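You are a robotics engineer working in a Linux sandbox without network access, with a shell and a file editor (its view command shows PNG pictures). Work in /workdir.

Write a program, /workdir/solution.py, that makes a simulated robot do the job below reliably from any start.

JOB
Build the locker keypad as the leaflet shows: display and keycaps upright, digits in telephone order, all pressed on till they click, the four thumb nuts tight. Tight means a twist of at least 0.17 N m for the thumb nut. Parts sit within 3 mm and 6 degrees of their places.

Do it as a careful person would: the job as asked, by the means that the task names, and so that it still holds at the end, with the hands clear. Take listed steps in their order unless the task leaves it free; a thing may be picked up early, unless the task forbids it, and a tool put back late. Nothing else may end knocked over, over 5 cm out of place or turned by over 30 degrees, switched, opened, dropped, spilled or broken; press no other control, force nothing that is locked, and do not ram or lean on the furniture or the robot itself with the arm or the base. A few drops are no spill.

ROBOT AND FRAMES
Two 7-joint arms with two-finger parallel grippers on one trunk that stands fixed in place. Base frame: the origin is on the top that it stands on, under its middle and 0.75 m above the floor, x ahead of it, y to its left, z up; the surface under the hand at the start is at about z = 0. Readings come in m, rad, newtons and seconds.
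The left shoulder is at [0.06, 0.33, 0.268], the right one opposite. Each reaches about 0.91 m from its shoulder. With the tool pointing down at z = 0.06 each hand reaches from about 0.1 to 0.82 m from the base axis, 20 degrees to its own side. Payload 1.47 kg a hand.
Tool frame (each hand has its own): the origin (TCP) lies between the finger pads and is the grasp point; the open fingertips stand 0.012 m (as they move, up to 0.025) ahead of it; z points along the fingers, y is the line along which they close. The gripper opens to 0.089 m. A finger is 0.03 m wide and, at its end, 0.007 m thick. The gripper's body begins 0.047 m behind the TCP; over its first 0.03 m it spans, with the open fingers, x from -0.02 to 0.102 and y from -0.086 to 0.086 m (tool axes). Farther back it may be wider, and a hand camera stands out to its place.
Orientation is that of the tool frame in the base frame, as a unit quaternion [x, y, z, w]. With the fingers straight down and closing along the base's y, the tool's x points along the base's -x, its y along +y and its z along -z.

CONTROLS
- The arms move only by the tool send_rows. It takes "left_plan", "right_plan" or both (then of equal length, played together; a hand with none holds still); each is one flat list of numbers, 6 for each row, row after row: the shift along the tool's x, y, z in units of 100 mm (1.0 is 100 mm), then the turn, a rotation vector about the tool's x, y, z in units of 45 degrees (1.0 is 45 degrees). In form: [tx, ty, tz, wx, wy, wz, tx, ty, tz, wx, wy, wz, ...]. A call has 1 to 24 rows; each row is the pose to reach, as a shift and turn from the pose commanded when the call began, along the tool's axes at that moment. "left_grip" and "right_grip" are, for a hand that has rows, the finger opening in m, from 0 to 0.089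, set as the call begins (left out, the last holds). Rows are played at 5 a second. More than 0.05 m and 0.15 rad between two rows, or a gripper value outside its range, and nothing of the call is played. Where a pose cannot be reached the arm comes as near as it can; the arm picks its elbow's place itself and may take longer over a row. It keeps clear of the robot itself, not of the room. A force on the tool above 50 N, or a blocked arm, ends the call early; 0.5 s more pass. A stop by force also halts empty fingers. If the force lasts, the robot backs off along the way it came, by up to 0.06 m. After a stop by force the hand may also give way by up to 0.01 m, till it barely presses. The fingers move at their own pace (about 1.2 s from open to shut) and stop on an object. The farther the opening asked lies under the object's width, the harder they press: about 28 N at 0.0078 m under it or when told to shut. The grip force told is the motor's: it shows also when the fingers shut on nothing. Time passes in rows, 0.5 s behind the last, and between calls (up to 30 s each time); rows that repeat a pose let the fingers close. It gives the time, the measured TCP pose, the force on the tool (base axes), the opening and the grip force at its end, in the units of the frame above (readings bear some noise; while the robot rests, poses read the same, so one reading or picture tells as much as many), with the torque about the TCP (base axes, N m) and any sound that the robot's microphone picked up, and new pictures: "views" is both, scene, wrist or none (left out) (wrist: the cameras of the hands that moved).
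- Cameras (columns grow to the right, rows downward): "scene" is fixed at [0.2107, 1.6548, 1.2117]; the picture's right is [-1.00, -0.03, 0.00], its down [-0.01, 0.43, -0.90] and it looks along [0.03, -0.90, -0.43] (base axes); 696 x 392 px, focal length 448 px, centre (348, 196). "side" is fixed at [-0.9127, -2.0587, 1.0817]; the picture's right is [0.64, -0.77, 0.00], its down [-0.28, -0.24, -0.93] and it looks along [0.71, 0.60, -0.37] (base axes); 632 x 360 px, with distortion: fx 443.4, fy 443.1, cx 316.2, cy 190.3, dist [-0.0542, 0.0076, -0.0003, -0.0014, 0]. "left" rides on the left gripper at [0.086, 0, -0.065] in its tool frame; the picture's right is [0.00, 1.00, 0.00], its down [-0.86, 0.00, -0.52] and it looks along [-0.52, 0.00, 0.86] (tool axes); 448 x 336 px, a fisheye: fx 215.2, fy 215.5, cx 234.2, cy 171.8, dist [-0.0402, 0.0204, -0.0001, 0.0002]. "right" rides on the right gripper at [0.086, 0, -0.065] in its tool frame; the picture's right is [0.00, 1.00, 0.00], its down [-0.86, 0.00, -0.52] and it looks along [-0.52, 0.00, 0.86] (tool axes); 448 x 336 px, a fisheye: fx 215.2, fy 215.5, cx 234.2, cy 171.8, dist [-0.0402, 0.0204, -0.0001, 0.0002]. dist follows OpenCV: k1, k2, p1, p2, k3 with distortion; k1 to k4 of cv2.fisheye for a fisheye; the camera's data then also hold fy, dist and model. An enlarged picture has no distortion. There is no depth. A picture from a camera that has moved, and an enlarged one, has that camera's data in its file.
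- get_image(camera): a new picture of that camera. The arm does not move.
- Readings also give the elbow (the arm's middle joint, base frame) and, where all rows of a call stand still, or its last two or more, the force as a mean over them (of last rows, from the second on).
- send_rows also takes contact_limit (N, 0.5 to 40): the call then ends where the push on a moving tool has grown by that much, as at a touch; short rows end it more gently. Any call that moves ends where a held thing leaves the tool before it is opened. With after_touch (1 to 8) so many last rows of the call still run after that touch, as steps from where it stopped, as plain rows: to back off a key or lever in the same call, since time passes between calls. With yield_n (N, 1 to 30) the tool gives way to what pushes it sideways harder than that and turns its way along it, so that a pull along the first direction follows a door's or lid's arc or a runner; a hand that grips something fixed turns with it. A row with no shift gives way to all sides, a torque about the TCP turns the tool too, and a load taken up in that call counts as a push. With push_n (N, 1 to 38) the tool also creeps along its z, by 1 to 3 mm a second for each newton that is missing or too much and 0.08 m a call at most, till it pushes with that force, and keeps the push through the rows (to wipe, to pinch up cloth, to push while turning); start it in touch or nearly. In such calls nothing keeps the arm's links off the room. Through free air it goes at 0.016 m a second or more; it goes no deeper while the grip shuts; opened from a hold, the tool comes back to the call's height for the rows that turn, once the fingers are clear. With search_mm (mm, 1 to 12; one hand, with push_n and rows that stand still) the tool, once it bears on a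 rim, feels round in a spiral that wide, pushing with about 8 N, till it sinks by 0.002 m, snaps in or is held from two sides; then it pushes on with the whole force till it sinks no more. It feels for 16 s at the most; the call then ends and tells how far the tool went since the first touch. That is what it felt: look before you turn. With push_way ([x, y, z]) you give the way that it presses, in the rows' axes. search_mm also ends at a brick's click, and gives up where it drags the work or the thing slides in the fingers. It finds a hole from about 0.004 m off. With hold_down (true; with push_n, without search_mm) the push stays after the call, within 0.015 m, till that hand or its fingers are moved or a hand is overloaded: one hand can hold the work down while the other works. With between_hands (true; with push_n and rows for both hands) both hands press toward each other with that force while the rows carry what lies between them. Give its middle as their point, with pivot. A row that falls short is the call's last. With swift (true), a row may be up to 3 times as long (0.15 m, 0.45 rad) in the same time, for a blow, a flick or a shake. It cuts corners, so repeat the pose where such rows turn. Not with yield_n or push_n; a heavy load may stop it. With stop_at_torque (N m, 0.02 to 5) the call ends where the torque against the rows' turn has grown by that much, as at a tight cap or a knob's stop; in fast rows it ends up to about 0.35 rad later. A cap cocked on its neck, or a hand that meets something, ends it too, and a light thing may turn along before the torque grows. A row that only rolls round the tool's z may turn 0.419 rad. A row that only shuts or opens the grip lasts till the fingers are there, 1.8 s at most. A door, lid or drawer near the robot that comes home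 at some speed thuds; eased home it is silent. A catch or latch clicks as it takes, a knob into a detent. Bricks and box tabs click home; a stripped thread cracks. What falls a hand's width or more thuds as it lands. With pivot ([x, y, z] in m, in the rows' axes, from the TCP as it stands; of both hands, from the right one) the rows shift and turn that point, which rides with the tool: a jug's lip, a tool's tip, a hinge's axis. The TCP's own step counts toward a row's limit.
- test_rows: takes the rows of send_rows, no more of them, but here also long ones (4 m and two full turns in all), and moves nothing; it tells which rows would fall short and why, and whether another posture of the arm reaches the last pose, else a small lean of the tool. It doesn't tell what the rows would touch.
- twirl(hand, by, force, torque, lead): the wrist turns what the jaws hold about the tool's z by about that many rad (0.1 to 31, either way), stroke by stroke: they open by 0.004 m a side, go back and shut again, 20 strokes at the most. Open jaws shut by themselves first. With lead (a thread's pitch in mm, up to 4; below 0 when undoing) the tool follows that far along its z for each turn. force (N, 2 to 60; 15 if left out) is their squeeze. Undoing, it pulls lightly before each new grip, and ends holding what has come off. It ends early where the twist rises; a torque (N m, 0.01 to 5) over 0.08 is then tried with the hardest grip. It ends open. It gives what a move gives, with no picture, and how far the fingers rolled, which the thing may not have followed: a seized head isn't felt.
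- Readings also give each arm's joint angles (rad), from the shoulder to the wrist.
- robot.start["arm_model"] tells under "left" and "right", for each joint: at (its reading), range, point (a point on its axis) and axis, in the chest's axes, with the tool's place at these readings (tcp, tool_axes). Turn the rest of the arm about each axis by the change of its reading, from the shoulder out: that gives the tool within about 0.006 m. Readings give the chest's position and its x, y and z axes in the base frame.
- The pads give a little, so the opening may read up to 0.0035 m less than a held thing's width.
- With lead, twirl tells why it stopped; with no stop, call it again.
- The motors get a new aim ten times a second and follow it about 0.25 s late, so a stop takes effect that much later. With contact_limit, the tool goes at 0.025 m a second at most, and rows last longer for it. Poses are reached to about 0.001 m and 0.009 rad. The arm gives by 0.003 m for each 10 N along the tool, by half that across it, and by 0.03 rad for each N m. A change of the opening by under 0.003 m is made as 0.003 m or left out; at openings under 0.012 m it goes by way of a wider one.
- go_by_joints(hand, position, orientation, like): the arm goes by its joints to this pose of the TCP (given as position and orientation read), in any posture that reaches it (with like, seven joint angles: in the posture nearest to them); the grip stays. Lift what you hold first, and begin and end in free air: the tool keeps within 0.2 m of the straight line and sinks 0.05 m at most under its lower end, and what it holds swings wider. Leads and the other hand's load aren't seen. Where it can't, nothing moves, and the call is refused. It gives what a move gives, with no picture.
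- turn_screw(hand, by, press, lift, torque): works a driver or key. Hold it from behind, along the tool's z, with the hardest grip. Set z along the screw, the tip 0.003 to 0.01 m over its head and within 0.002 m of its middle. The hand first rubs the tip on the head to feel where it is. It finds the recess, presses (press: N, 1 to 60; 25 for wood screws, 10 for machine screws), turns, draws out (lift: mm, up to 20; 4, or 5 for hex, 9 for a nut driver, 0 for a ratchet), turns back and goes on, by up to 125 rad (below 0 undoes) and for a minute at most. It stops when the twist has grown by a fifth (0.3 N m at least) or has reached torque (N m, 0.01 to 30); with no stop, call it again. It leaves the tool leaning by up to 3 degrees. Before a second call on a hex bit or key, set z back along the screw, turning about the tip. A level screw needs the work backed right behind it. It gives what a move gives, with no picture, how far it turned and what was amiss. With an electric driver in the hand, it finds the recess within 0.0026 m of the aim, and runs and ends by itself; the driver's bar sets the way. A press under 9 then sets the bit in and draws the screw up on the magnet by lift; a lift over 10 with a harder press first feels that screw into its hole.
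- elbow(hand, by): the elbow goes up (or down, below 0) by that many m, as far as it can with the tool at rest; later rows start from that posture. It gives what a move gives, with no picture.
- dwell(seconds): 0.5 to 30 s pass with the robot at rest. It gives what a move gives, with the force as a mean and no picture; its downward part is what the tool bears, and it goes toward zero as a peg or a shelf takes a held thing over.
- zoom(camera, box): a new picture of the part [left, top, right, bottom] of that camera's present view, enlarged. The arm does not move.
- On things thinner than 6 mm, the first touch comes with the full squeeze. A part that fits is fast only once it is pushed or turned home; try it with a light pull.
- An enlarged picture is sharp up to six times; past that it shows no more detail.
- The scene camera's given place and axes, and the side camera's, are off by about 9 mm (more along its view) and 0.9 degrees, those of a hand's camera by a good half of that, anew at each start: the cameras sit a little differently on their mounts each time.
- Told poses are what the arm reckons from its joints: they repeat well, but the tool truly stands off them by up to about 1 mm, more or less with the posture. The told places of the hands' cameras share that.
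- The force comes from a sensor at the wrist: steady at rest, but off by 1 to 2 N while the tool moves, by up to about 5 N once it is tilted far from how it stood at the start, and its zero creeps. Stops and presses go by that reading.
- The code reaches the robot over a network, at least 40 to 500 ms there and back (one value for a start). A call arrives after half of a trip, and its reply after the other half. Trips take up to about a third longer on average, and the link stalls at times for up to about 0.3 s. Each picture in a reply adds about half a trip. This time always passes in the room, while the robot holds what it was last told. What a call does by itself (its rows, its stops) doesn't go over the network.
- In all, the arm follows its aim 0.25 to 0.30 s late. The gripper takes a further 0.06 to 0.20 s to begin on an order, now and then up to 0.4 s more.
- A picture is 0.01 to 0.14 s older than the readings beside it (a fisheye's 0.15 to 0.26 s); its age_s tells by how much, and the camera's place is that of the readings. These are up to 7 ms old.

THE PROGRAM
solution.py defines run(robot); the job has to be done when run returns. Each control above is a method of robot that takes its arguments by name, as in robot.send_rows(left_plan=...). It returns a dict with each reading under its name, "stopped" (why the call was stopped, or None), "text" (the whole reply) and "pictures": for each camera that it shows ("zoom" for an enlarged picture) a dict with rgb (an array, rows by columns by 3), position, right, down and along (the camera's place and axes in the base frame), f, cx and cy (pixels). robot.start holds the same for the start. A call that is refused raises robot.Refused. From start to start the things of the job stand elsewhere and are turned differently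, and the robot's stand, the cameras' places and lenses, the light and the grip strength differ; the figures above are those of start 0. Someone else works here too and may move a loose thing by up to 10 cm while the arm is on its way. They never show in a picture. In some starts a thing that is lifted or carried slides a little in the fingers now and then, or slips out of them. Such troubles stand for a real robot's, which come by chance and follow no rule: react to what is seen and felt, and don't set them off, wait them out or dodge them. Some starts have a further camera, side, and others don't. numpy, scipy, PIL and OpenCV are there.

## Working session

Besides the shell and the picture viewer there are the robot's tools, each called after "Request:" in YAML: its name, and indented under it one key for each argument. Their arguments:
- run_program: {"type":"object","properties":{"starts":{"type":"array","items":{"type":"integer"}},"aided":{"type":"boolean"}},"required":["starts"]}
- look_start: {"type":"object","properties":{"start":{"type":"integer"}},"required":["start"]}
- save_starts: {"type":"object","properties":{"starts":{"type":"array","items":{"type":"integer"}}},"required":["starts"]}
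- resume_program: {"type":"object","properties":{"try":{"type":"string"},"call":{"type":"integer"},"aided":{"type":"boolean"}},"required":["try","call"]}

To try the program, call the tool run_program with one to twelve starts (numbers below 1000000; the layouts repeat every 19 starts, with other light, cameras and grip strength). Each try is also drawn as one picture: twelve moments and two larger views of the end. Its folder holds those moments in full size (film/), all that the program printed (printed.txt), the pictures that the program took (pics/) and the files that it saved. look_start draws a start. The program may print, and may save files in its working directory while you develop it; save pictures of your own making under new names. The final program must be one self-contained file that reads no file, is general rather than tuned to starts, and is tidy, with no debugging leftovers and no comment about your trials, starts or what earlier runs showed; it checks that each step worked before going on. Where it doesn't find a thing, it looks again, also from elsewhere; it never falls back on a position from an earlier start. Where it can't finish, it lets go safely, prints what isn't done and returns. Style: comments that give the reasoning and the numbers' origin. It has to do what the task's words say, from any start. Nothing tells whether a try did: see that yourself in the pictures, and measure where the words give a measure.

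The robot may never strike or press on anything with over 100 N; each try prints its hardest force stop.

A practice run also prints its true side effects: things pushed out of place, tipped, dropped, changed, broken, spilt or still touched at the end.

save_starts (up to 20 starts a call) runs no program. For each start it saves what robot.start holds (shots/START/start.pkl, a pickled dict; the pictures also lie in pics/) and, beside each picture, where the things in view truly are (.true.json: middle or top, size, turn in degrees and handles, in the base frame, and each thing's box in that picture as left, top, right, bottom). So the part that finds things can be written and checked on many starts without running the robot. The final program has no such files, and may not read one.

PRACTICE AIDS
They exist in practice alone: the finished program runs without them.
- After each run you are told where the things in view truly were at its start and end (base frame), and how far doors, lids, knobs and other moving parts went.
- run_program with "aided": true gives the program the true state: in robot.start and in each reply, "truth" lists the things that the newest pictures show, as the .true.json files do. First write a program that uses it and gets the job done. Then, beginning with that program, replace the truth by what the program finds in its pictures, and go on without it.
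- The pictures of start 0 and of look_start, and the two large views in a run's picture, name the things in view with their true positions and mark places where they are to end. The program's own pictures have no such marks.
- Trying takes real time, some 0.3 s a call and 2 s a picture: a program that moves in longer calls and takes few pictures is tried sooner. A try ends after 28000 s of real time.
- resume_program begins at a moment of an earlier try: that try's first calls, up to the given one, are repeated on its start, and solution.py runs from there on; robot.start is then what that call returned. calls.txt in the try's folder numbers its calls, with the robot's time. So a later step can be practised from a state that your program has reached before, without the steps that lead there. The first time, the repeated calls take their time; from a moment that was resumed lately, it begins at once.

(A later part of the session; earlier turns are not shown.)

Request:
run_program:
  starts: [96,99,102,103,106,107,109,110]

```text
start 96: the program ran to its end; ended at 2109 s after 1231 calls; force stops 0; side effects: none; picture: runs/044_start96/film.png
truly, at the start (base frame, m): grey keypad housing middle [0.37, 0.18, 0.032], turned -90.0 degrees; green circuit board middle [0.36, -0.01, 0.025], turned -90.0 degrees; front plate middle [0.37, 0.415, 0.035], turned -90.0 degrees; display middle [0.472, 0.611, 0.021], turned 130.0 degrees; thumb nut middle [0.161, 0.454, 0.008], turned -119.0 degrees; thumb nut middle [0.164, 0.503, 0.008], turned -39.0 degrees; thumb nut middle [0.312, 0.579, 0.02], turned -97.0 degrees; thumb nut middle [0.16, 0.61, 0.008], turned 115.0 degrees; one keycap middle [0.374, -0.134, 0.02], turned 31.0 degrees; two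 keycap middle [0.176, -0.272, 0.008], turned 5.0 degrees; three keycap middle [0.532, -0.076, 0.02], turned 170.0 degrees; four keycap middle [0.317, -0.164, 0.02], turned 115.0 degrees; five keycap middle [0.55, -0.215, 0.02], turned 82.0 degrees; six keycap middle [0.204, -0.223, 0.02], turned 105.0 degrees; seven keycap middle [0.275, -0.289, 0.008], turned -78.0 degrees; eight keycap middle [0.445, -0.171, 0.02], turned -74.0 degrees
truly, at the end (base frame, m): grey keypad housing middle [0.364, 0.179, 0.032], turned -89.0 degrees; green circuit board middle [0.355, 0.178, 0.037], turned -89.0 degrees; front plate middle [0.357, 0.178, 0.053], turned -89.0 degrees; display middle [0.449, 0.179, 0.035], turned -89.0 degrees; thumb nut middle [0.218, 0.243, 0.048], turned 55.0 degrees; thumb nut middle [0.494, 0.114, 0.048], turned 159.0 degrees; thumb nut middle [0.492, 0.246, 0.048], turned -23.0 degrees; thumb nut middle [0.22, 0.111, 0.048], turned -60.0 degrees; one keycap middle [0.395, 0.222, 0.051], turned -89.0 degrees; two keycap middle [0.395, 0.178, 0.051], turned -89.0 degrees; three keycap middle [0.396, 0.134, 0.051], turned -90.0 degrees; four keycap middle [0.351, 0.222, 0.051], turned -89.0 degrees; five keycap middle [0.351, 0.178, 0.051], turned -89.0 degrees; six keycap middle [0.352, 0.134, 0.051], turned -89.0 degrees; seven keycap middle [0.307, 0.221, 0.051], turned -89.0 degrees; eight keycap middle [0.307, 0.177, 0.051], turned -90.0 degrees
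END [] 2109.2

start 99: the program ran to its end; ended at 1371 s after 602 calls; force stops 0; side effects: none; picture: runs/044_start99/film.png
truly, at the start (base frame, m): grey keypad housing middle [0.37, 0.18, 0.032], turned -90.0 degrees; green circuit board middle [0.36, -0.01, 0.025], turned -90.0 degrees; front plate middle [0.37, 0.415, 0.035], turned -90.0 degrees; display middle [0.568, 0.569, 0.021], turned -83.0 degrees; thumb nut middle [0.164, 0.27, 0.008], turned -168.0 degrees; thumb nut middle [0.178, 0.415, 0.008], turned -132.0 degrees; thumb nut middle [0.174, 0.487, 0.008], turned -70.0 degrees; thumb nut middle [0.162, 0.599, 0.008], turned -96.0 degrees; one keycap middle [0.535, -0.125, 0.02], turned 155.0 degrees; two keycap middle [0.224, -0.203, 0.02], turned 116.0 degrees; three keycap middle [0.36, -0.252, 0.02], turned 44.0 degrees; four keycap middle [0.184, -0.042, 0.015], turned -44.0 degrees; five keycap middle [0.512, -0.191, 0.02], turned 145.0 degrees; six keycap middle [0.171, -0.179, 0.008], turned 95.0 degrees; seven keycap middle [0.275, -0.288, 0.008], turned 175.0 degrees; eight keycap middle [0.547, -0.285, 0.014], turned 170.0 degrees
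truly, at the end (base frame, m): grey keypad housing middle [0.37, 0.18, 0.032], turned -90.0 degrees; green circuit board middle [0.362, 0.18, 0.037], turned -90.0 degrees; front plate middle [0.37, 0.415, 0.035], turned -90.0 degrees; display middle [0.336, 0.194, 0.046], turned -89.0 degrees; thumb nut middle [0.164, 0.27, 0.008], turned -168.0 degrees; thumb nut middle [0.178, 0.415, 0.008], turned -132.0 degrees; thumb nut middle [0.174, 0.487, 0.008], turned -70.0 degrees; thumb nut middle [0.162, 0.599, 0.008], turned -96.0 degrees; one keycap middle [0.535, -0.125, 0.02], turned 155.0 degrees; two keycap middle [0.224, -0.203, 0.02], turned 116.0 degrees; three keycap middle [0.36, -0.252, 0.02], turned 44.0 degrees; four keycap middle [0.184, -0.042, 0.015], turned -44.0 degrees; five keycap middle [0.512, -0.191, 0.02], turned 145.0 degrees; six keycap middle [0.171, -0.179, 0.008], turned 95.0 degrees; seven keycap middle [0.275, -0.288, 0.008], turned 175.0 degrees; eight keycap middle [0.547, -0.285, 0.014], turned 170.0 degrees
END [('display', 1), ('front plate', 1), ('thumb nut', 4), ('keycap', 12)] 1371.0

start 102: the program ran to its end; ended at 2284 s after 1172 calls; force stops 0; side effects: none; picture: runs/044_start102/film.png
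truly, at the start (base frame, m): grey keypad housing middle [0.37, -0.02, 0.032], turned -90.0 degrees; green circuit board middle [0.36, -0.21, 0.025], turned -90.0 degrees; front plate middle [0.37, 0.215, 0.035], turned -90.0 degrees; display middle [0.404, 0.376, 0.021], turned 80.0 degrees; thumb nut middle [0.301, 0.403, 0.02], turned -160.0 degrees; thumb nut middle [0.322, 0.349, 0.02], turned 109.0 degrees; thumb nut middle [0.162, 0.221, 0.008], turned -110.0 degrees; thumb nut middle [0.175, 0.354, 0.008], turned -17.0 degrees; one keycap middle [0.489, -0.361, 0.02], turned -79.0 degrees; two keycap middle [0.179, -0.377, 0.008], turned 95.0 degrees; three keycap middle [0.422, -0.489, 0.008], turned 154.0 degrees; four keycap middle [0.207, -0.44, 0.02], turned -169.0 degrees; five keycap middle [0.414, -0.325, 0.02], turned -113.0 degrees; six keycap middle [0.307, -0.335, 0.02], turned 162.0 degrees; seven keycap middle [0.207, -0.32, 0.02], turned -127.0 degrees; eight keycap middle [0.566, -0.325, 0.02], turned -151.0 degrees
truly, at the end (base frame, m): grey keypad housing middle [0.364, -0.015, 0.032], turned -91.0 degrees; green circuit board middle [0.356, -0.015, 0.037], turned -91.0 degrees; front plate middle [0.356, -0.014, 0.053], turned -90.0 degrees; display middle [0.45, -0.016, 0.035], turned -91.0 degrees; thumb nut middle [0.492, -0.082, 0.048], turned -179.0 degrees; thumb nut middle [0.494, 0.05, 0.048], turned -137.0 degrees; thumb nut middle [0.218, -0.079, 0.048], turned -36.0 degrees; thumb nut middle [0.22, 0.053, 0.048], turned 153.0 degrees; one keycap middle [0.396, 0.028, 0.051], turned -90.0 degrees; two keycap middle [0.396, -0.016, 0.051], turned -91.0 degrees; three keycap middle [0.395, -0.06, 0.051], turned -91.0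 degrees; four keycap middle [0.352, 0.029, 0.051], turned -91.0 degrees; five keycap middle [0.352, -0.015, 0.051], turned -91.0 degrees; six keycap middle [0.351, -0.059, 0.051], turned -91.0 degrees; seven keycap middle [0.308, 0.03, 0.051], turned -91.0 degrees; eight keycap middle [0.308, -0.014, 0.051], turned -90.0 degrees
END [] 2284.2

start 103: the program ran to its end; ended at 1756 s after 1048 calls; force stops 0; side effects: none; picture: runs/044_start103/film.png
truly, at the start (base frame, m): grey keypad housing middle [0.345, 0.214, 0.032], turned 94.0 degrees; green circuit board middle [0.36, -0.01, 0.025], turned -90.0 degrees; front plate middle [0.37, 0.415, 0.035], turned -90.0 degrees; display middle [0.402, 0.582, 0.021], turned -152.0 degrees; thumb nut middle [0.167, 0.55, 0.008], turned -5.0 degrees; thumb nut middle [0.173, 0.477, 0.008], turned -44.0 degrees; thumb nut middle [0.259, 0.534, 0.02], turned -19.0 degrees; thumb nut middle [0.249, 0.61, 0.02], turned -144.0 degrees; one keycap middle [0.396, -0.184, 0.02], turned -85.0 degrees; two keycap middle [0.196, -0.286, 0.008], turned 7.0 degrees; three keycap middle [0.464, -0.125, 0.02], turned -87.0 degrees; four keycap middle [0.318, -0.179, 0.02], turned -64.0 degrees; five keycap middle [0.54, -0.153, 0.02], turned -166.0 degrees; six keycap middle [0.32, -0.113, 0.02], turned 166.0 degrees; seven keycap middle [0.18, -0.133, 0.008], turned -107.0 degrees; eight keycap middle [0.529, -0.087, 0.02], turned 136.0 degrees
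truly, at the end (base frame, m): grey keypad housing middle [0.338, 0.211, 0.032], turned 95.0 degrees; green circuit board middle [0.346, 0.211, 0.037], turned 95.0 degrees; front plate middle [0.347, 0.21, 0.053], turned 95.0 degrees; display middle [0.252, 0.203, 0.035], turned 94.0 degrees; thumb nut middle [0.205, 0.266, 0.048], turned 33.0 degrees; thumb nut middle [0.478, 0.288, 0.048], turned 154.0 degrees; thumb nut middle [0.215, 0.134, 0.048], turned 25.0 degrees; thumb nut middle [0.488, 0.156, 0.048], turned 41.0 degrees; one keycap middle [0.31, 0.164, 0.051], turned 95.0 degrees; two keycap middle [0.306, 0.207, 0.051], turned 95.0 degrees; three keycap middle [0.302, 0.251, 0.051], turned 95.0 degrees; four keycap middle [0.353, 0.167, 0.051], turned 95.0 degrees; five keycap middle [0.35, 0.211, 0.051], turned 95.0 degrees; six keycap middle [0.346, 0.255, 0.051], turned 95.0 degrees; seven keycap middle [0.397, 0.171, 0.051], turned 95.0 degrees; eight keycap middle [0.394, 0.215, 0.051], turned 95.0 degrees
END [] 1755.9

start 106: the program ran to its end; ended at 1071 s after 658 calls; force stops 0; side effects: none; picture: runs/044_start106/film.png
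truly, at the start (base frame, m): grey keypad housing middle [0.37, 0.08, 0.032], turned -90.0 degrees; green circuit board middle [0.36, -0.11, 0.025], turned -90.0 degrees; front plate middle [0.37, 0.315, 0.035], turned -90.0 degrees; display middle [0.521, 0.477, 0.021], turned 21.0 degrees; thumb nut middle [0.157, 0.525, 0.008], turned 94.0 degrees; thumb nut middle [0.21, 0.431, 0.02], turned -153.0 degrees; thumb nut middle [0.296, 0.546, 0.008], turned 144.0 degrees; thumb nut middle [0.325, 0.449, 0.02], turned 116.0 degrees; one keycap middle [0.557, -0.281, 0.02], turned 25.0 degrees; two keycap middle [0.184, -0.208, 0.015], turned -137.0 degrees; three keycap middle [0.509, -0.173, 0.02], turned -177.0 degrees; four keycap middle [0.205, -0.274, 0.02], turned -157.0 degrees; five keycap middle [0.5, -0.365, 0.02], turned -172.0 degrees; six keycap middle [0.257, -0.326, 0.02], turned -80.0 degrees; seven keycap middle [0.321, -0.305, 0.02], turned -144.0 degrees; eight keycap middle [0.403, -0.39, 0.008], turned 117.0 degrees
truly, at the end (base frame, m): grey keypad housing middle [0.37, 0.08, 0.032], turned -90.0 degrees; green circuit board middle [0.362, 0.081, 0.037], turned -90.0 degrees; front plate middle [0.363, 0.08, 0.053], turned -90.0 degrees; display middle [0.456, 0.08, 0.035], turned -91.0 degrees; thumb nut middle [0.225, 0.015, 0.048], turned -169.0 degrees; thumb nut middle [0.225, 0.147, 0.048], turned 172.0 degrees; thumb nut middle [0.499, 0.014, 0.048], turned -96.0 degrees; thumb nut middle [0.499, 0.146, 0.048], turned 21.0 degrees; one keycap middle [0.557, -0.281, 0.02], turned 25.0 degrees; two keycap middle [0.184, -0.208, 0.015], turned -137.0 degrees; three keycap middle [0.509, -0.173, 0.02], turned -177.0 degrees; four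 keycap middle [0.205, -0.274, 0.02], turned -157.0 degrees; five keycap middle [0.5, -0.365, 0.02], turned -172.0 degrees; six keycap middle [0.257, -0.326, 0.02], turned -80.0 degrees; seven keycap middle [0.321, -0.305, 0.02], turned -144.0 degrees; eight keycap middle [0.403, -0.39, 0.008], turned 117.0 degrees
END [('keycap', 12)] 1070.6

start 107: the program ran to its end; ended at 2089 s after 1205 calls; force stops 0; side effects: none; picture: runs/044_start107/film.png
truly, at the start (base frame, m): grey keypad housing middle [0.37, 0.18, 0.032], turned -90.0 degrees; green circuit board middle [0.36, -0.01, 0.025], turned -90.0 degrees; front plate middle [0.37, 0.415, 0.035], turned -90.0 degrees; display middle [0.513, 0.644, 0.018], turned 117.0 degrees; thumb nut middle [0.177, 0.36, 0.008], turned 25.0 degrees; thumb nut middle [0.17, 0.61, 0.008], turned -118.0 degrees; thumb nut middle [0.184, 0.453, 0.008], turned -22.0 degrees; thumb nut middle [0.281, 0.595, 0.02], turned 66.0 degrees; one keycap middle [0.465, -0.121, 0.02], turned -48.0 degrees; two keycap middle [0.188, -0.059, 0.015], turned 93.0 degrees; three keycap middle [0.57, -0.063, 0.02], turned 147.0 degrees; four keycap middle [0.282, -0.195, 0.02], turned -6.0 degrees; five keycap middle [0.474, -0.29, 0.008], turned 94.0 degrees; six keycap middle [0.169, 0.13, 0.008], turned 94.0 degrees; seven keycap middle [0.264, -0.135, 0.02], turned -41.0 degrees; eight keycap middle [0.517, -0.129, 0.02], turned 115.0 degrees
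truly, at the end (base frame, m): grey keypad housing middle [0.37, 0.179, 0.032], turned -90.0 degrees; green circuit board middle [0.362, 0.179, 0.037], turned -90.0 degrees; front plate middle [0.361, 0.179, 0.053], turned -90.0 degrees; display middle [0.456, 0.179, 0.035], turned -90.0 degrees; thumb nut middle [0.225, 0.113, 0.048], turned 39.0 degrees; thumb nut middle [0.224, 0.245, 0.048], turned -93.0 degrees; thumb nut middle [0.499, 0.114, 0.048], turned -176.0 degrees; thumb nut middle [0.498, 0.246, 0.048], turned -93.0 degrees; one keycap middle [0.402, 0.223, 0.051], turned -90.0 degrees; two keycap middle [0.402, 0.179, 0.051], turned -90.0 degrees; three keycap middle [0.402, 0.135, 0.051], turned -90.0 degrees; four keycap middle [0.358, 0.223, 0.051], turned -90.0 degrees; five keycap middle [0.358, 0.179, 0.051], turned -90.0 degrees; six keycap middle [0.358, 0.135, 0.051], turned -90.0 degrees; seven keycap middle [0.314, 0.223, 0.051], turned -90.0 degrees; eight keycap middle [0.314, 0.179, 0.051], turned -90.0 degrees
END [] 2088.6

start 109: the program ran to its end; ended at 3148 s after 1668 calls; force stops 0; side effects: none; picture: runs/044_start109/film.png
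truly, at the start (base frame, m): grey keypad housing middle [0.37, -0.02, 0.032], turned -90.0 degrees; green circuit board middle [0.36, -0.21, 0.025], turned -90.0 degrees; front plate middle [0.37, 0.215, 0.035], turned -90.0 degrees; display middle [0.385, 0.432, 0.021], turned -98.0 degrees; thumb nut middle [0.166, 0.188, 0.008], turned 139.0 degrees; thumb nut middle [0.178, 0.138, 0.008], turned 119.0 degrees; thumb nut middle [0.202, 0.369, 0.02], turned 2.0 degrees; thumb nut middle [0.332, 0.344, 0.02], turned 111.0 degrees; one keycap middle [0.555, -0.35, 0.02], turned -103.0 degrees; two keycap middle [0.284, -0.391, 0.02], turned 171.0 degrees; three keycap middle [0.514, -0.446, 0.02], turned 83.0 degrees; four keycap middle [0.177, -0.419, 0.014], turned 81.0 degrees; five keycap middle [0.382, -0.316, 0.02], turned -61.0 degrees; six keycap middle [0.215, -0.319, 0.02], turned 48.0 degrees; seven keycap middle [0.328, -0.325, 0.02], turned -87.0 degrees; eight keycap middle [0.489, -0.38, 0.02], turned 79.0 degrees
truly, at the end (base frame, m): grey keypad housing middle [0.368, -0.018, 0.032], turned -91.0 degrees; green circuit board middle [0.359, -0.019, 0.037], turned -91.0 degrees; front plate middle [0.359, -0.018, 0.053], turned -91.0 degrees; display middle [0.453, -0.021, 0.035], turned -91.0 degrees; thumb nut middle [0.221, -0.081, 0.048], turned 91.0 degrees; thumb nut middle [0.224, 0.051, 0.048], turned 151.0 degrees; thumb nut middle [0.495, -0.087, 0.048], turned -140.0 degrees; thumb nut middle [0.498, 0.045, 0.048], turned -34.0 degrees; one keycap middle [0.4, 0.025, 0.051], turned -91.0 degrees; two keycap middle [0.399, -0.019, 0.051], turned -91.0 degrees; three keycap middle [0.263, -0.024, 0.068], turned -90.0 degrees;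 four keycap middle [0.356, 0.026, 0.051], turned -91.0 degrees; five keycap middle [0.355, -0.018, 0.051], turned -91.0 degrees; six keycap middle [0.354, -0.062, 0.051], turned -91.0 degrees; seven keycap middle [0.312, 0.026, 0.051], turned -91.0 degrees; eight keycap middle [0.311, -0.018, 0.051], turned -91.0 degrees
END [('keycap', 1)] 3148.1

start 110: the program ran to its end; ended at 2154 s after 1049 calls; force stops 0; side effects: none; picture: runs/044_start110/film.png
truly, at the start (base frame, m): grey keypad housing middle [0.37, -0.07, 0.032], turned -90.0 degrees; green circuit board middle [0.36, -0.26, 0.025], turned -90.0 degrees; front plate middle [0.37, 0.165, 0.035], turned -90.0 degrees; display middle [0.505, 0.362, 0.021], turned 107.0 degrees; thumb nut middle [0.19, 0.316, 0.01], turned 143.0 degrees; thumb nut middle [0.166, 0.226, 0.008], turned 163.0 degrees; thumb nut middle [0.264, 0.349, 0.02], turned -150.0 degrees; thumb nut middle [0.171, 0.377, 0.008], turned 166.0 degrees; one keycap middle [0.527, -0.467, 0.02], turned -173.0 degrees; two keycap middle [0.242, -0.362, 0.02], turned 169.0 degrees; three keycap middle [0.403, -0.47, 0.02], turned 78.0 degrees; four keycap middle [0.17, -0.438, 0.008], turned 105.0 degrees; five keycap middle [0.525, -0.317, 0.02], turned -178.0 degrees; six keycap middle [0.293, -0.374, 0.02], turned 92.0 degrees; seven keycap middle [0.19, -0.277, 0.015], turned 93.0 degrees; eight keycap middle [0.544, -0.516, 0.02], turned -119.0 degrees
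truly, at the end (base frame, m): grey keypad housing middle [0.37, -0.069, 0.032], turned -90.0 degrees; green circuit board middle [0.362, -0.07, 0.037], turned -91.0 degrees; front plate middle [0.362, -0.07, 0.053], turned -90.0 degrees; display middle [0.456, -0.071, 0.035], turned -91.0 degrees; thumb nut middle [0.499, -0.136, 0.048], turned 42.0 degrees; thumb nut middle [0.225, -0.003, 0.048], turned -180.0 degrees; thumb nut middle [0.499, -0.004, 0.048], turned -6.0 degrees; thumb nut middle [0.434, -0.058, 0.051], turned 32.0 degrees; one keycap middle [0.527, -0.467, 0.02], turned -173.0 degrees; two keycap middle [0.242, -0.362, 0.02], turned 169.0 degrees; three keycap middle [0.403, -0.47, 0.02], turned 78.0 degrees; four keycap middle [0.17, -0.438, 0.008], turned 105.0 degrees; five keycap middle [0.525, -0.317, 0.02], turned -178.0 degrees; six keycap middle [0.293, -0.374, 0.02], turned 92.0 degrees; seven keycap middle [0.19, -0.277, 0.015], turned 93.0 degrees; eight keycap middle [0.544, -0.516, 0.02], turned -119.0 degrees
END [('thumb nut', 1), ('keycap', 12)] 2153.6
```

```bash
cd /workdir; cp old/final_041.py solution.py; for s in 96 99 102 103 106 107 109 110; do echo "== $s"; grep -E 'DROP|rummage|TROUBLE|END|ROUGH|UNREAD|Traceback' runs/044_start$s/log.txt | grep -v 'on purpose' | sed -E 's/rummage \([^)]*\)/rum/' | cut -c1-140 | head -48; done
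```

```text
== 96
[172 254 495] TROUBLE the front plate would not go home 
[252 404 764] TROUBLE the front plate would not go home 
[331 530 956] DROP n (408.45 227.28 94.80 | yaw 154.56 lean -0.01 0.15)
[363 570 1020] rum (411.29 237.47 52.04 | yaw -146.46 lean -18.93 3.54) 0.65
[509 905 1524] DROP n (360.71 180.52 97.10 | yaw -72.62 lean -0.40 0.19)
[541 948 1598] rum (388.69 177.42 51.47 | yaw 147.43 lean -87.20 123.17) 0.59
[798 1466 2335] DROP c (355.50 217.37 96.49 | yaw 0.20 lean 0.16 0.03)
[829 1526 2437] rum (355.09 253.33 66.99 | yaw 90.04 lean 58.65 -0.50) 0.59
[989 1760 2762] DROP c (240.80 269.08 96.62 | yaw -0.31 lean 0.29 0.26)
[1229 2103 3263] UNREAD []
[1231 2109 3268] END 20 376.302139514
== 99
[112 180 335] DROP d (353.63 193.00 79.14 | yaw 0.10 lean 0.03 0.23)
[144 242 452] rum (347.68 274.91 51.50 | yaw -90.33 lean -79.93 -0.02) 0.34
[150 255 473] rum (389.96 236.01 51.22 | yaw -91.23 lean -63.93 -0.71) 0.27
[156 268 496] rum (289.21 93.67 48.28 | yaw 90.14 lean -17.13 -0.09) 0.29
[162 282 526] rum (394.95 109.80 57.67 | yaw -90.23 lean -70.35 -0.11) 0.23
[168 299 555] rum (276.19 252.61 38.43 | yaw -90.21 lean -67.79 -0.22) 0.0
[174 315 586] rum (198.11 140.06 43.35 | yaw -175.81 lean 0.73 -102.85) 0.37
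[180 331 622] rum (467.02 183.23 54.81 | yaw 179.56 lean 9.96 -2.40) 0.31
[186 346 646] rum (457.57 174.43 45.16 | yaw 0.20 lean -0.61 -0.38) 0.29
[192 362 678] rum (342.21 346.30 59.02 | yaw 89.91 lean 69.49 0.18) 0.22
[198 377 702] rum (409.59 312.97 39.42 | yaw -89.82 lean -71.79 0.01) 0.42
[205 392 724] rum (247.40 320.87 37.80 | yaw -89.87 lean -87.71 0.05) 0.18
[211 406 745] rum (534.14 386.79 31.78 | yaw 179.60 lean 0.35 -66.87) 0.2
[217 420 765] rum (337.22 510.06 30.73 | yaw -90.14 lean 92.70 0.20) 0.25
[223 433 786] rum (373.47 478.03 49.17 | yaw 90.09 lean -20.42 -0.03) 0.23
[229 446 806] rum (214.26 510.78 38.35 | yaw 11.87 lean 0.37 -79.82) 0.32
[235 458 827] rum (535.38 444.82 32.83 | yaw -179.98 lean 0.02 -75.11) 0.18
[235 458 827] TROUBLE no loose display is to be seen 
[262 520 926] rum (281.99 236.81 52.52 | yaw -90.38 lean -69.32 -0.19) 0.43
[268 534 945] rum (388.77 234.46 51.07 | yaw -89.62 lean -59.70 0.26) 0.29
[274 548 969] rum (304.12 141.04 59.72 | yaw -89.68 lean -1.17 4.47) 0.19
[280 562 991] rum (418.86 94.74 55.00 | yaw -89.75 lean 103.62 0.17) 0.42
[286 575 1010] rum (268.38 273.27 53.40 | yaw -89.64 lean 89.83 -0.63) 0.37
[292 588 1029] rum (210.70 180.69 -29.74 | yaw -167.19 lean 0.05 -94.02) 0.44
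[298 603 1050] rum (466.98 272.31 51.53 | yaw 88.77 lean 97.43 0.09) 0.26
[304 616 1069] rum (457.65 174.98 44.74 | yaw -179.99 lean 3.03 10.51) 0.28
[310 630 1088] rum (352.32 318.58 58.24 | yaw -84.65 lean -77.69 0.01) 0.24
[316 642 1110] rum (368.82 343.05 62.11 | yaw -89.98 lean 82.24 0.01) 0.31
[322 655 1130] rum (260.89 318.11 35.55 | yaw -89.99 lean -79.09 0.09) 0.2
[328 669 1150] rum (534.09 384.20 31.52 | yaw 179.42 lean 0.48 -66.78) 0.21
[334 682 1170] rum (351.22 482.13 71.58 | yaw -117.42 lean -83.32 -0.03) 0.29
[340 696 1188] rum (394.83 478.50 59.70 | yaw 89.24 lean -54.13 -0.00) 0.32
[346 708 1208] rum (214.74 422.93 43.42 | yaw 172.48 lean -1.63 -80.35) 0.18
[352 722 1234] rum (535.49 441.84 32.08 | yaw 179.98 lean 0.21 -75.44) 0.27
[355 736 1246] TROUBLE the left arm has no way to a good view 
[382 792 1359] rum (282.18 235.95 51.38 | yaw -90.57 lean -65.41 -0.17) 0.24
[388 809 1385] rum (478.20 258.21 19.92 | yaw -96.96 lean -81.03 0.27) 0.0
[394 824 1410] rum (356.56 109.04 68.39 | yaw -109.98 lean 82.22 0.09) 0.44
[400 839 1433] rum (441.24 138.97 31.33 | yaw 76.21 lean -25.01 -87.72) 0.0
[407 856 1459] rum (185.07 209.13 -19.88 | yaw -178.89 lean -0.19 101.50) 0.46
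[413 872 1486] rum (200.06 141.22 40.02 | yaw -166.33 lean -0.55 -103.98) 0.31
[419 891 1515] rum (522.81 217.13 52.78 | yaw 179.31 lean -0.33 -102.90) 0.44
[425 907 1547] rum (457.35 175.49 44.02 | yaw -179.91 lean 1.79 10.13) 0.3
[431 924 1575] rum (350.96 319.11 57.51 | yaw -83.15 lean -77.83 0.02) 0.23
[437 939 1599] rum (436.70 389.19 61.71 | yaw -139.00 lean 0.19 -109.75) 0.24
[443 954 1623] rum (195.38 362.06 -27.52 | yaw -173.80 lean 0.56 -70.18) 0.3
[449 968 1649] rum (476.85 316.20 29.91 | yaw -90.35 lean -71.90 -0.32) 0.24
[455 982 1674] rum (391.47 503.55 9.37 | yaw -141.50 lean -66.20 -6.14) 0.0
== 102
[174 315 543] DROP n (258.89 3.44 94.50 | yaw 162.10 lean 0.01 -0.07)
[210 386 660] rum (259.32 4.98 50.50 | yaw -153.86 lean 0.01 -0.38) 0.68
[367 764 1205] DROP n (430.80 -54.01 94.70 | yaw 20.00 lean -0.14 -0.27)
[403 822 1288] rum (424.54 -56.67 51.91 | yaw 122.93 lean -0.28 -28.61) 0.68
[624 1307 1957] DROP c (394.44 -22.45 95.10 | yaw -0.88 lean -0.27 0.09)
[658 1378 2066] rum (382.09 -54.39 54.19 | yaw 123.95 lean 74.55 50.12) 0.61
[870 1732 2541] DROP c (445.32 -2.70 97.31 | yaw -0.41 lean 0.25 0.06)
[902 1799 2638] rum (431.49 8.73 61.06 | yaw -117.46 lean -5.10 -96.43) 0.24
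[908 1812 2654] rum (525.55 6.62 27.86 | yaw 166.52 lean 18.49 153.27) 0.25
[916 1828 2673] rum (354.28 -107.26 78.94 | yaw -167.06 lean -91.56 1.08) 0.26
[922 1840 2689] rum (453.59 -29.80 57.88 | yaw -89.88 lean -6.65 33.20) 0.29
[931 1858 2711] rum (263.11 61.08 80.81 | yaw 18.69 lean -85.67 0.33) 0.22
[939 1875 2731] rum (354.87 -107.56 79.00 | yaw -103.71 lean -90.95 0.64) 0.24
[948 1893 2761] rum (242.13 84.88 -13.17 | yaw 158.41 lean -85.42 0.56) 0.22
[956 1910 2783] rum (204.73 -113.05 26.98 | yaw -2.64 lean 0.07 84.01) 0.17
[1113 2177 3158] TROUBLE no loose keycap is to be seen 
[1139 2222 3228] rum (451.59 -2.38 51.23 | yaw 84.73 lean 0.00 0.12) 0.73
[1170 2277 3307] UNREAD []
[1172 2284 3312] END 20 365.527010512
== 103
[113 179 345] DROP D (325.68 367.39 79.96 | yaw -175.72 lean -0.33 0.09)
[145 236 455] rum (328.52 375.45 44.33 | yaw 172.13 lean -18.11 0.31) 0.83
[232 356 639] DROP n (448.14 152.15 96.08 | yaw 29.18 lean -0.22 0.13)
[264 395 702] rum (448.98 154.63 50.08 | yaw -169.54 lean -0.15 -0.36) 0.72
[397 705 1176] TROUBLE the left arm has no way to drop 
[847 1448 2261] DROP c (414.26 185.62 92.88 | yaw -174.72 lean -0.32 -0.19)
[877 1505 2363] rum (415.26 186.44 47.46 | yaw 38.62 lean -161.90 68.98) 0.66
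[1046 1751 2719] UNREAD []
[1048 1756 2724] END 20 287.359679264
== 106
[114 179 356] DROP d (479.92 -8.12 77.86 | yaw -0.10 lean 0.11 -0.19)
[348 650 1086] DROP n (253.74 73.11 94.78 | yaw -88.37 lean -0.03 -0.32)
[382 700 1166] rum (253.98 73.23 50.17 | yaw -106.12 lean 0.69 -0.34) 0.58
[568 1052 1724] TROUBLE the left arm has no way to its resting place 
[586 1055 1732] TROUBLE the left arm has no way to its resting place 
[604 1059 1740] TROUBLE the left arm has no way to its resting place 
[622 1063 1748] TROUBLE the left arm has no way to its resting place 
[640 1067 1757] TROUBLE the left arm has no way to its resting place 
[658 1071 1765] END 8 150.090184956
== 107
[173 254 459] DROP n (390.73 175.67 94.23 | yaw 114.15 lean 0.36 -0.06)
[211 320 557] TROUBLE the thumb nut is not where it was 
[238 374 671] rum (362.02 171.69 51.58 | yaw -7.15 lean -145.41 -19.42) 0.63
[444 801 1296] DROP n (352.16 224.57 93.88 | yaw -52.57 lean -0.01 -0.08)
[476 859 1405] rum (322.22 202.12 46.03 | yaw -1.25 lean 47.89 172.99) 0.72
[756 1421 2204] DROP c (348.03 98.52 96.46 | yaw 0.31 lean 0.37 0.21)
[787 1480 2306] rum (348.36 109.78 53.87 | yaw 93.45 lean -89.83 -6.62) 0.65
[983 1759 2689] DROP c (327.83 271.78 95.83 | yaw 0.43 lean 0.06 0.36)
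[1203 2084 3151] UNREAD []
[1205 2089 3155] END 20 420.428443825
== 109
[77 139 275] TROUBLE the right arm was stopped in row 5 (right hand): the held thing left the tool; the commanded pose is now the measured o
[148 254 439] TROUBLE the display is not where it was 
[179 314 546] rum (301.28 -77.66 46.64 | yaw 89.93 lean 61.49 0.03) 0.32
[187 335 581] rum (368.80 51.84 40.82 | yaw -90.06 lean -64.06 -0.12) 0.0
[195 355 618] rum (447.31 -57.38 28.26 | yaw -149.19 lean -0.25 -102.64) 0.0
[203 374 645] rum (384.51 38.28 45.23 | yaw -89.92 lean -61.68 -0.08) 0.17
[209 388 674] rum (261.76 -8.79 62.03 | yaw -0.03 lean 1.43 8.63) 0.28
[217 409 702] rum (459.41 -49.53 46.79 | yaw 0.26 lean -0.43 -1.12) 0.24
[225 427 728] rum (499.26 35.91 70.08 | yaw 12.54 lean 0.11 83.68) 0.22
[233 446 752] rum (271.95 -58.00 65.61 | yaw -18.44 lean -97.83 6.38) 0.0
[241 464 776] rum (329.22 149.00 45.98 | yaw -97.10 lean 76.77 0.24) 0.18
[247 479 799] rum (404.40 149.69 48.49 | yaw -89.41 lean 75.30 -0.64) 0.23
[253 492 819] rum (198.91 169.51 27.58 | yaw -179.88 lean 0.01 36.43) 0.14
[259 507 844] rum (473.08 122.09 35.80 | yaw -95.47 lean -90.61 -0.11) 0.2
[265 522 868] rum (364.42 306.60 38.79 | yaw -90.98 lean 90.42 0.33) 0.28
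[271 536 891] rum (395.26 310.52 32.22 | yaw -90.13 lean 94.54 -0.03) 0.26
[277 551 913] rum (206.70 255.39 29.60 | yaw -179.85 lean 0.12 -88.02) 0.33
[283 566 933] rum (526.77 252.96 39.89 | yaw -0.54 lean 0.14 -95.28) 0.15
[283 566 933] TROUBLE no loose display is to be seen 
[320 648 1044] DROP d (361.51 44.22 80.74 | yaw -0.08 lean -0.35 -0.33)
[426 817 1272] DROP n (416.87 -51.28 94.28 | yaw 162.11 lean 0.02 -0.21)
[460 868 1358] rum (417.33 -52.39 49.98 | yaw 49.00 lean -0.32 -0.42) 0.62
[555 1078 1671] TROUBLE the left arm was stopped in row 6 (left hand): the held thing left the tool; the commanded pose is now the measured 
[654 1282 1937] DROP n (377.32 -78.38 95.47 | yaw 119.77 lean -0.08 -0.25)
[689 1332 2011] rum (377.23 -78.31 49.88 | yaw 34.35 lean 0.41 -0.21) 0.73
[1032 1984 2962] DROP c (259.33 -17.66 95.52 | yaw -1.32 lean 0.30 0.09)
[1064 2031 3030] rum (197.07 -58.42 48.89 | yaw 83.36 lean -3.22 -108.51) 0.28
[1072 2049 3053] rum (198.51 29.65 49.21 | yaw 178.73 lean 0.95 68.99) 0.19
[1080 2066 3075] rum (357.36 -114.90 33.70 | yaw 78.56 lean 57.65 -0.30) 0.26
[1088 2082 3095] rum (356.61 71.16 81.75 | yaw 157.29 lean -88.67 4.77) 0.19
[1096 2098 3120] rum (397.17 -117.98 62.62 | yaw 178.53 lean 53.96 -0.64) 0.2
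[1104 2117 3142] rum (446.08 35.17 60.29 | yaw 177.65 lean 80.05 -1.48) 0.16
[1112 2134 3166] rum (527.35 -82.49 25.94 | yaw -153.86 lean -35.99 153.48) 0.23
[1120 2152 3192] rum (523.13 0.94 31.44 | yaw 90.65 lean 0.86 62.89) 0.33
[1301 2459 3609] TROUBLE no loose keycap is to be seen 
[1331 2506 3681] rum (264.46 -36.06 69.38 | yaw -87.02 lean 13.07 34.32) 0.26
[1340 2524 3705] rum (264.59 5.51 63.37 | yaw -88.17 lean 90.62 -0.45) 0.3
[1348 2542 3726] rum (288.97 -60.95 64.03 | yaw -82.94 lean -1.82 -77.68) 0.42
[1357 2559 3750] rum (291.19 25.09 59.99 | yaw 29.25 lean -3.68 91.68) 0.16
[1365 2575 3772] rum (442.54 -120.55 73.28 | yaw 102.82 lean 0.27 -101.31) 0.28
[1374 2593 3795] rum (379.11 21.98 58.54 | yaw -160.21 lean -2.74 95.08) 0.19
[1382 2608 3818] rum (458.67 -47.55 54.20 | yaw -90.78 lean -17.48 5.58) 0.39
[1391 2626 3846] rum (523.11 0.93 31.29 | yaw 90.96 lean 1.20 62.82) 0.31
[1391 2626 3846] TROUBLE no loose keycap is to be seen 
[1420 2673 3918] rum (265.19 5.37 63.88 | yaw -84.47 lean 91.22 1.10) 0.3
[1428 2689 3943] rum (203.94 -118.09 -12.84 | yaw -87.97 lean -0.78 -79.99) 0.23
[1437 2707 3971] rum (374.82 77.59 34.54 | yaw -89.87 lean -57.95 1.60) 0.18
[1445 2724 3999] rum (330.08 -67.19 65.83 | yaw -35.29 lean 2.78 86.32) 0.4
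== 110
[201 325 567] DROP n (463.59 -67.37 94.99 | yaw 118.03 lean -0.01 0.11)
[235 389 687] rum (462.08 -67.92 53.47 | yaw 7.16 lean -0.76 0.66) 0.63
[412 782 1259] DROP n (408.37 -69.81 96.43 | yaw -103.44 lean -0.17 -0.10)
[449 839 1347] rum (441.78 -72.86 48.60 | yaw 119.00 lean -4.11 -2.21) 0.43
[455 854 1379] rum (444.24 -166.27 69.20 | yaw -175.43 lean 0.60 -102.20) 0.22
[461 868 1403] rum (484.69 -35.98 54.60 | yaw 120.18 lean -0.50 -82.98) 0.4
[467 882 1427] rum (471.83 -91.59 55.28 | yaw 94.57 lean 0.19 92.28) 0.45
[473 898 1448] rum (343.62 -1.23 47.11 | yaw 157.23 lean 70.76 0.24) 0.1
[479 910 1475] rum (345.50 -138.98 75.75 | yaw 79.64 lean 53.37 0.07) 0.17
[485 926 1504] rum (203.99 2.44 31.00 | yaw -119.59 lean 0.74 99.11) 0.21
[491 943 1528] rum (213.02 -140.12 52.23 | yaw 90.36 lean -0.12 -78.87) 0.21
[500 962 1548] TROUBLE the thumb nut is not where it was 
[528 1021 1647] rum (441.88 -72.69 48.96 | yaw -0.59 lean -2.89 -1.20) 0.42
[534 1034 1670] rum (428.75 -146.02 57.37 | yaw 27.98 lean 89.30 -0.96) 0.17
[540 1048 1691] rum (544.26 3.27 23.60 | yaw -125.20 lean 14.55 76.87) 0.33
[546 1060 1709] rum (504.77 -108.33 33.48 | yaw -158.90 lean 0.05 85.72) 0.29
[552 1074 1728] rum (358.50 -41.28 49.37 | yaw 97.44 lean -88.58 0.25) 0.09
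[558 1087 1749] rum (350.60 -112.51 55.15 | yaw 86.88 lean 0.04 -99.69) 0.25
[564 1100 1771] rum (218.94 5.45 53.21 | yaw 50.77 lean -0.66 -80.92) 0.19
[570 1114 1788] rum (217.69 -123.51 50.38 | yaw -77.44 lean -0.28 -80.66) 0.2
[605 1171 1846] TROUBLE the thumb nut is not rightly in the fingers 
[639 1237 1948] rum (441.22 -72.05 49.93 | yaw 119.01 lean -0.66 -0.99) 0.43
[645 1252 1968] rum (441.99 -166.15 80.05 | yaw 99.35 lean 0.54 -102.04) 0.25
[651 1265 1987] rum (544.63 2.26 23.10 | yaw -0.44 lean 14.47 76.83) 0.29
[657 1278 2008] rum (516.90 -104.39 33.16 | yaw -75.58 lean -0.37 -97.33) 0.28
[663 1291 2032] rum (357.98 -41.30 51.13 | yaw 97.29 lean -88.68 0.22) 0.09
[669 1304 2050] rum (350.71 -112.78 54.57 | yaw 141.14 lean -0.02 -99.57) 0.28
[675 1318 2071] rum (202.34 -59.50 24.25 | yaw 146.11 lean -0.76 73.49) 0.2
[681 1330 2100] rum (217.69 -125.67 49.95 | yaw 164.28 lean -0.11 -80.99) 0.2
[726 1463 2294] TROUBLE no loose thumb nut is to be seen 
[759 1515 2372] rum (441.99 -72.62 48.73 | yaw -0.87 lean -2.36 -1.46) 0.43
[765 1528 2397] rum (431.72 -157.33 42.53 | yaw 3.47 lean -90.46 1.29) 0.17
[771 1541 2418] rum (543.73 2.44 24.75 | yaw 41.53 lean 14.48 76.63) 0.33
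[777 1555 2441] rum (483.93 -91.47 50.53 | yaw -98.23 lean 0.21 96.53) 0.34
[783 1570 2463] rum (265.72 12.00 49.05 | yaw -138.42 lean -105.25 0.65) 0.13
[789 1583 2484] rum (350.79 -112.03 56.01 | yaw 91.00 lean -0.08 -99.53) 0.23
[795 1596 2503] rum (202.53 -16.06 24.40 | yaw -148.20 lean 0.08 73.16) 0.22
[801 1608 2522] rum (201.86 -103.05 24.03 | yaw 25.15 lean -0.06 71.32) 0.2
[801 1608 2522] TROUBLE no loose thumb nut is to be seen 
[830 1676 2622] rum (441.77 -72.68 49.30 | yaw 51.60 lean -1.00 -1.39) 0.44
[836 1690 2643] rum (448.52 -158.94 78.83 | yaw -138.37 lean -92.01 0.46) 0.2
[842 1702 2661] rum (472.84 -71.82 54.36 | yaw -23.03 lean 1.07 92.72) 0.32
[848 1715 2678] rum (472.00 -91.45 54.67 | yaw 160.25 lean 0.56 92.49) 0.27
[854 1728 2698] rum (317.43 -64.22 56.23 | yaw 91.36 lean -96.37 0.61) 0.14
[860 1742 2718] rum (351.02 -112.39 53.90 | yaw 140.33 lean -0.07 -99.69) 0.26
[866 1755 2737] rum (202.49 -14.96 24.87 | yaw -27.03 lean 0.04 73.07) 0.25
[872 1767 2761] rum (212.77 -139.98 50.77 | yaw 92.53 lean 0.19 -78.98) 0.19
[888 1824 2848] TROUBLE the right arm was stopped in row 5 (right hand): the held thing left the tool; the commanded pose is now the measure
```

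```bash
cd /workdir; grep -v -E '^roll|find big' runs/044_start106/log.txt | awk -F'[][ ]' '$2>=515 || /twirl/' | cut -c1-230 | tail -75 | head -60
```

```text
[581 1055 1730]    test: left hand would fall short: row 3, 4, 5, 6 (row 3: joint 6, 7 at its end (1 is at the shoulder); short by 0.015 m and 0.087 rad; another posture of the arm reac
[582 1055 1730]    test: left hand would fall short: row 4, 5, 6, 7, 8 (row 4: joint 6, 7 at its end (1 is at the shoulder); short by 0.012 m and 0.07 rad; another posture of the arm re
[583 1055 1731]    test: left hand would fall short: row 5, 6, 7, 8, 9 (row 5: joint 6, 7 at its end (1 is at the shoulder); short by 0.002 m and 0.14 rad; another posture of the arm re
[584 1055 1731]    test: left hand would fall short: row 4, 5, 6, 7, 8, 9 (row 4: joint 6, 7 at its end (1 is at the shoulder); short by 0.001 m and 0.262 rad; another posture of the ar
[585 1055 1731]    test: left hand would fall short: row 5, 6, 7, 8, 9, 10 (row 5: joint 6, 7 at its end (1 is at the shoulder); short by 0.001 m and 0.262 rad; another posture of the a
[586 1055 1732]    test: left hand would fall short: row 8, 9, 10, 11, 12, 13 (row 8: joint 6, 7 at its end (1 is at the shoulder); short by 0.001 m and 0.262 rad; another posture of th
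[586 1055 1732] TROUBLE the left arm has no way to its resting place 
Looking anew, as the left arm has no way to its resting place.
[587 1055 1732]    test: left hand would fall short: row 2, 3, 4 (row 2: joint 6, 7 at its end (1 is at the shoulder); short by 0.005 m and 0.035 rad; another posture of the arm reaches
[588 1055 1733]    test: left hand would fall short: row 3, 4, 5, 6 (row 3: joint 6, 7 at its end (1 is at the shoulder); short by 0.015 m and 0.087 rad; another posture of the arm reac
[589 1055 1733]    test: left hand would fall short: row 4, 5, 6, 7, 8 (row 4: joint 6, 7 at its end (1 is at the shoulder); short by 0.012 m and 0.07 rad; another posture of the arm re
[590 1055 1734]    test: left hand would fall short: row 5, 6, 7, 8, 9 (row 5: joint 6, 7 at its end (1 is at the shoulder); short by 0.002 m and 0.14 rad; another posture of the arm re
[591 1055 1734]    test: left hand would fall short: row 4, 5, 6, 7, 8, 9 (row 4: joint 6, 7 at its end (1 is at the shoulder); short by 0.001 m and 0.262 rad; another posture of the ar
[592 1055 1734]    test: left hand would fall short: row 5, 6, 7, 8, 9, 10 (row 5: joint 6, 7 at its end (1 is at the shoulder); short by 0.001 m and 0.262 rad; another posture of the a
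[593 1055 1735]    test: left hand would fall short: row 8, 9, 10, 11, 12, 13 (row 8: joint 6, 7 at its end (1 is at the shoulder); short by 0.001 m and 0.262 rad; another posture of th
[593 1055 1735]    unwind
[598 1059 1738]    test: left hand would fall short: row 2, 3, 4 (row 2: joint 6, 7 at its end (1 is at the shoulder); short by 0.005 m and 0.035 rad; another posture of the arm reaches
[599 1059 1738]    test: left hand would fall short: row 3, 4, 5, 6 (row 3: joint 6, 7 at its end (1 is at the shoulder); short by 0.015 m and 0.087 rad; another posture of the arm reac
[600 1059 1738]    test: left hand would fall short: row 4, 5, 6, 7, 8 (row 4: joint 6, 7 at its end (1 is at the shoulder); short by 0.012 m and 0.07 rad; another posture of the arm re
[601 1059 1739]    test: left hand would fall short: row 5, 6, 7, 8, 9 (row 5: joint 6, 7 at its end (1 is at the shoulder); short by 0.002 m and 0.14 rad; another posture of the arm re
[602 1059 1739]    test: left hand would fall short: row 4, 5, 6, 7, 8, 9 (row 4: joint 6, 7 at its end (1 is at the shoulder); short by 0.001 m and 0.262 rad; another posture of the ar
[603 1059 1740]    test: left hand would fall short: row 5, 6, 7, 8, 9, 10 (row 5: joint 6, 7 at its end (1 is at the shoulder); short by 0.001 m and 0.262 rad; another posture of the a
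[604 1059 1740]    test: left hand would fall short: row 8, 9, 10, 11, 12, 13 (row 8: joint 6, 7 at its end (1 is at the shoulder); short by 0.001 m and 0.262 rad; another posture of th
[604 1059 1740] TROUBLE the left arm has no way to its resting place 
Looking anew, as the left arm has no way to its resting place.
[605 1059 1741]    test: left hand would fall short: row 2, 3, 4 (row 2: joint 6, 7 at its end (1 is at the shoulder); short by 0.005 m and 0.035 rad; another posture of the arm reaches
[606 1059 1741]    test: left hand would fall short: row 3, 4, 5, 6 (row 3: joint 6, 7 at its end (1 is at the shoulder); short by 0.015 m and 0.087 rad; another posture of the arm reac
[607 1059 1741]    test: left hand would fall short: row 4, 5, 6, 7, 8 (row 4: joint 6, 7 at its end (1 is at the shoulder); short by 0.012 m and 0.07 rad; another posture of the arm re
[608 1059 1742]    test: left hand would fall short: row 5, 6, 7, 8, 9 (row 5: joint 6, 7 at its end (1 is at the shoulder); short by 0.002 m and 0.14 rad; another posture of the arm re
[609 1059 1742]    test: left hand would fall short: row 4, 5, 6, 7, 8, 9 (row 4: joint 6, 7 at its end (1 is at the shoulder); short by 0.001 m and 0.262 rad; another posture of the ar
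[610 1059 1743]    test: left hand would fall short: row 5, 6, 7, 8, 9, 10 (row 5: joint 6, 7 at its end (1 is at the shoulder); short by 0.001 m and 0.262 rad; another posture of the a
[611 1059 1743]    test: left hand would fall short: row 8, 9, 10, 11, 12, 13 (row 8: joint 6, 7 at its end (1 is at the shoulder); short by 0.001 m and 0.262 rad; another posture of th
[611 1059 1743]    unwind
[616 1063 1746]    test: left hand would fall short: row 2, 3, 4 (row 2: joint 6, 7 at its end (1 is at the shoulder); short by 0.005 m and 0.035 rad; another posture of the arm reaches
[617 1063 1746]    test: left hand would fall short: row 3, 4, 5, 6 (row 3: joint 6, 7 at its end (1 is at the shoulder); short by 0.015 m and 0.087 rad; another posture of the arm reac
[618 1063 1747]    test: left hand would fall short: row 4, 5, 6, 7, 8 (row 4: joint 6, 7 at its end (1 is at the shoulder); short by 0.013 m and 0.07 rad; another posture of the arm re
[619 1063 1747]    test: left hand would fall short: row 5, 6, 7, 8, 9 (row 5: joint 6, 7 at its end (1 is at the shoulder); short by 0.003 m and 0.157 rad; another posture of the arm r
[620 1063 1747]    test: left hand would fall short: row 4, 5, 6, 7, 8, 9 (row 4: joint 6, 7 at its end (1 is at the shoulder); short by 0.001 m and 0.262 rad; another posture of the ar
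[621 1063 1748]    test: left hand would fall short: row 5, 6, 7, 8, 9, 10 (row 5: joint 6, 7 at its end (1 is at the shoulder); short by 0.001 m and 0.262 rad; another posture of the a
[622 1063 1748]    test: left hand would fall short: row 8, 9, 10, 11, 12, 13 (row 8: joint 6, 7 at its end (1 is at the shoulder); short by 0.001 m and 0.262 rad; another posture of th
[622 1063 1748] TROUBLE the left arm has no way to its resting place 
Looking anew, as the left arm has no way to its resting place.
[623 1063 1749]    test: left hand would fall short: row 2, 3, 4 (row 2: joint 6, 7 at its end (1 is at the shoulder); short by 0.005 m and 0.035 rad; another posture of the arm reaches
[624 1063 1749]    test: left hand would fall short: row 3, 4, 5, 6 (row 3: joint 6, 7 at its end (1 is at the shoulder); short by 0.015 m and 0.087 rad; another posture of the arm reac
[625 1063 1750]    test: left hand would fall short: row 4, 5, 6, 7, 8 (row 4: joint 6, 7 at its end (1 is at the shoulder); short by 0.013 m and 0.07 rad; another posture of the arm re
[626 1063 1750]    test: left hand would fall short: row 5, 6, 7, 8, 9 (row 5: joint 6, 7 at its end (1 is at the shoulder); short by 0.003 m and 0.157 rad; another posture of the arm r
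[627 1063 1751]    test: left hand would fall short: row 4, 5, 6, 7, 8, 9 (row 4: joint 6, 7 at its end (1 is at the shoulder); short by 0.001 m and 0.262 rad; another posture of the ar
[628 1063 1751]    test: left hand would fall short: row 5, 6, 7, 8, 9, 10 (row 5: joint 6, 7 at its end (1 is at the shoulder); short by 0.001 m and 0.262 rad; another posture of the a
[629 1063 1752]    test: left hand would fall short: row 8, 9, 10, 11, 12, 13 (row 8: joint 6, 7 at its end (1 is at the shoulder); short by 0.001 m and 0.262 rad; another posture of th
[629 1063 1752]    unwind
[634 1067 1755]    test: left hand would fall short: row 2, 3, 4 (row 2: joint 6, 7 at its end (1 is at the shoulder); short by 0.005 m and 0.017 rad; another posture of the arm reaches
[635 1067 1755]    test: left hand would fall short: row 3, 4, 5, 6 (row 3: joint 6, 7 at its end (1 is at the shoulder); short by 0.015 m and 0.087 rad; another posture of the arm reac
[636 1067 1755]    test: left hand would fall short: row 4, 5, 6, 7, 8 (row 4: joint 6, 7 at its end (1 is at the shoulder); short by 0.012 m and 0.07 rad; another posture of the arm re
[637 1067 1756]    test: left hand would fall short: row 5, 6, 7, 8, 9 (row 5: joint 6, 7 at its end (1 is at the shoulder); short by 0.002 m and 0.14 rad; another posture of the arm re
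[638 1067 1756]    test: left hand would fall short: row 4, 5, 6, 7, 8, 9 (row 4: joint 6, 7 at its end (1 is at the shoulder); short by 0.001 m and 0.244 rad; another posture of the ar
[639 1067 1757]    test: left hand would fall short: row 5, 6, 7, 8, 9, 10 (row 5: joint 6, 7 at its end (1 is at the shoulder); short by 0.001 m and 0.244 rad; another posture of the a
[640 1067 1757]    test: left hand would fall short: row 8, 9, 10, 11, 12, 13 (row 8: joint 6, 7 at its end (1 is at the shoulder); short by 0.001 m and 0.244 rad; another posture of th
[640 1067 1757] TROUBLE the left arm has no way to its resting place 
Looking anew, as the left arm has no way to its resting place.
[641 1067 1758]    test: left hand would fall short: row 2, 3, 4 (row 2: joint 6, 7 at its end (1 is at the shoulder); short by 0.005 m and 0.017 rad; another posture of the arm reaches
```

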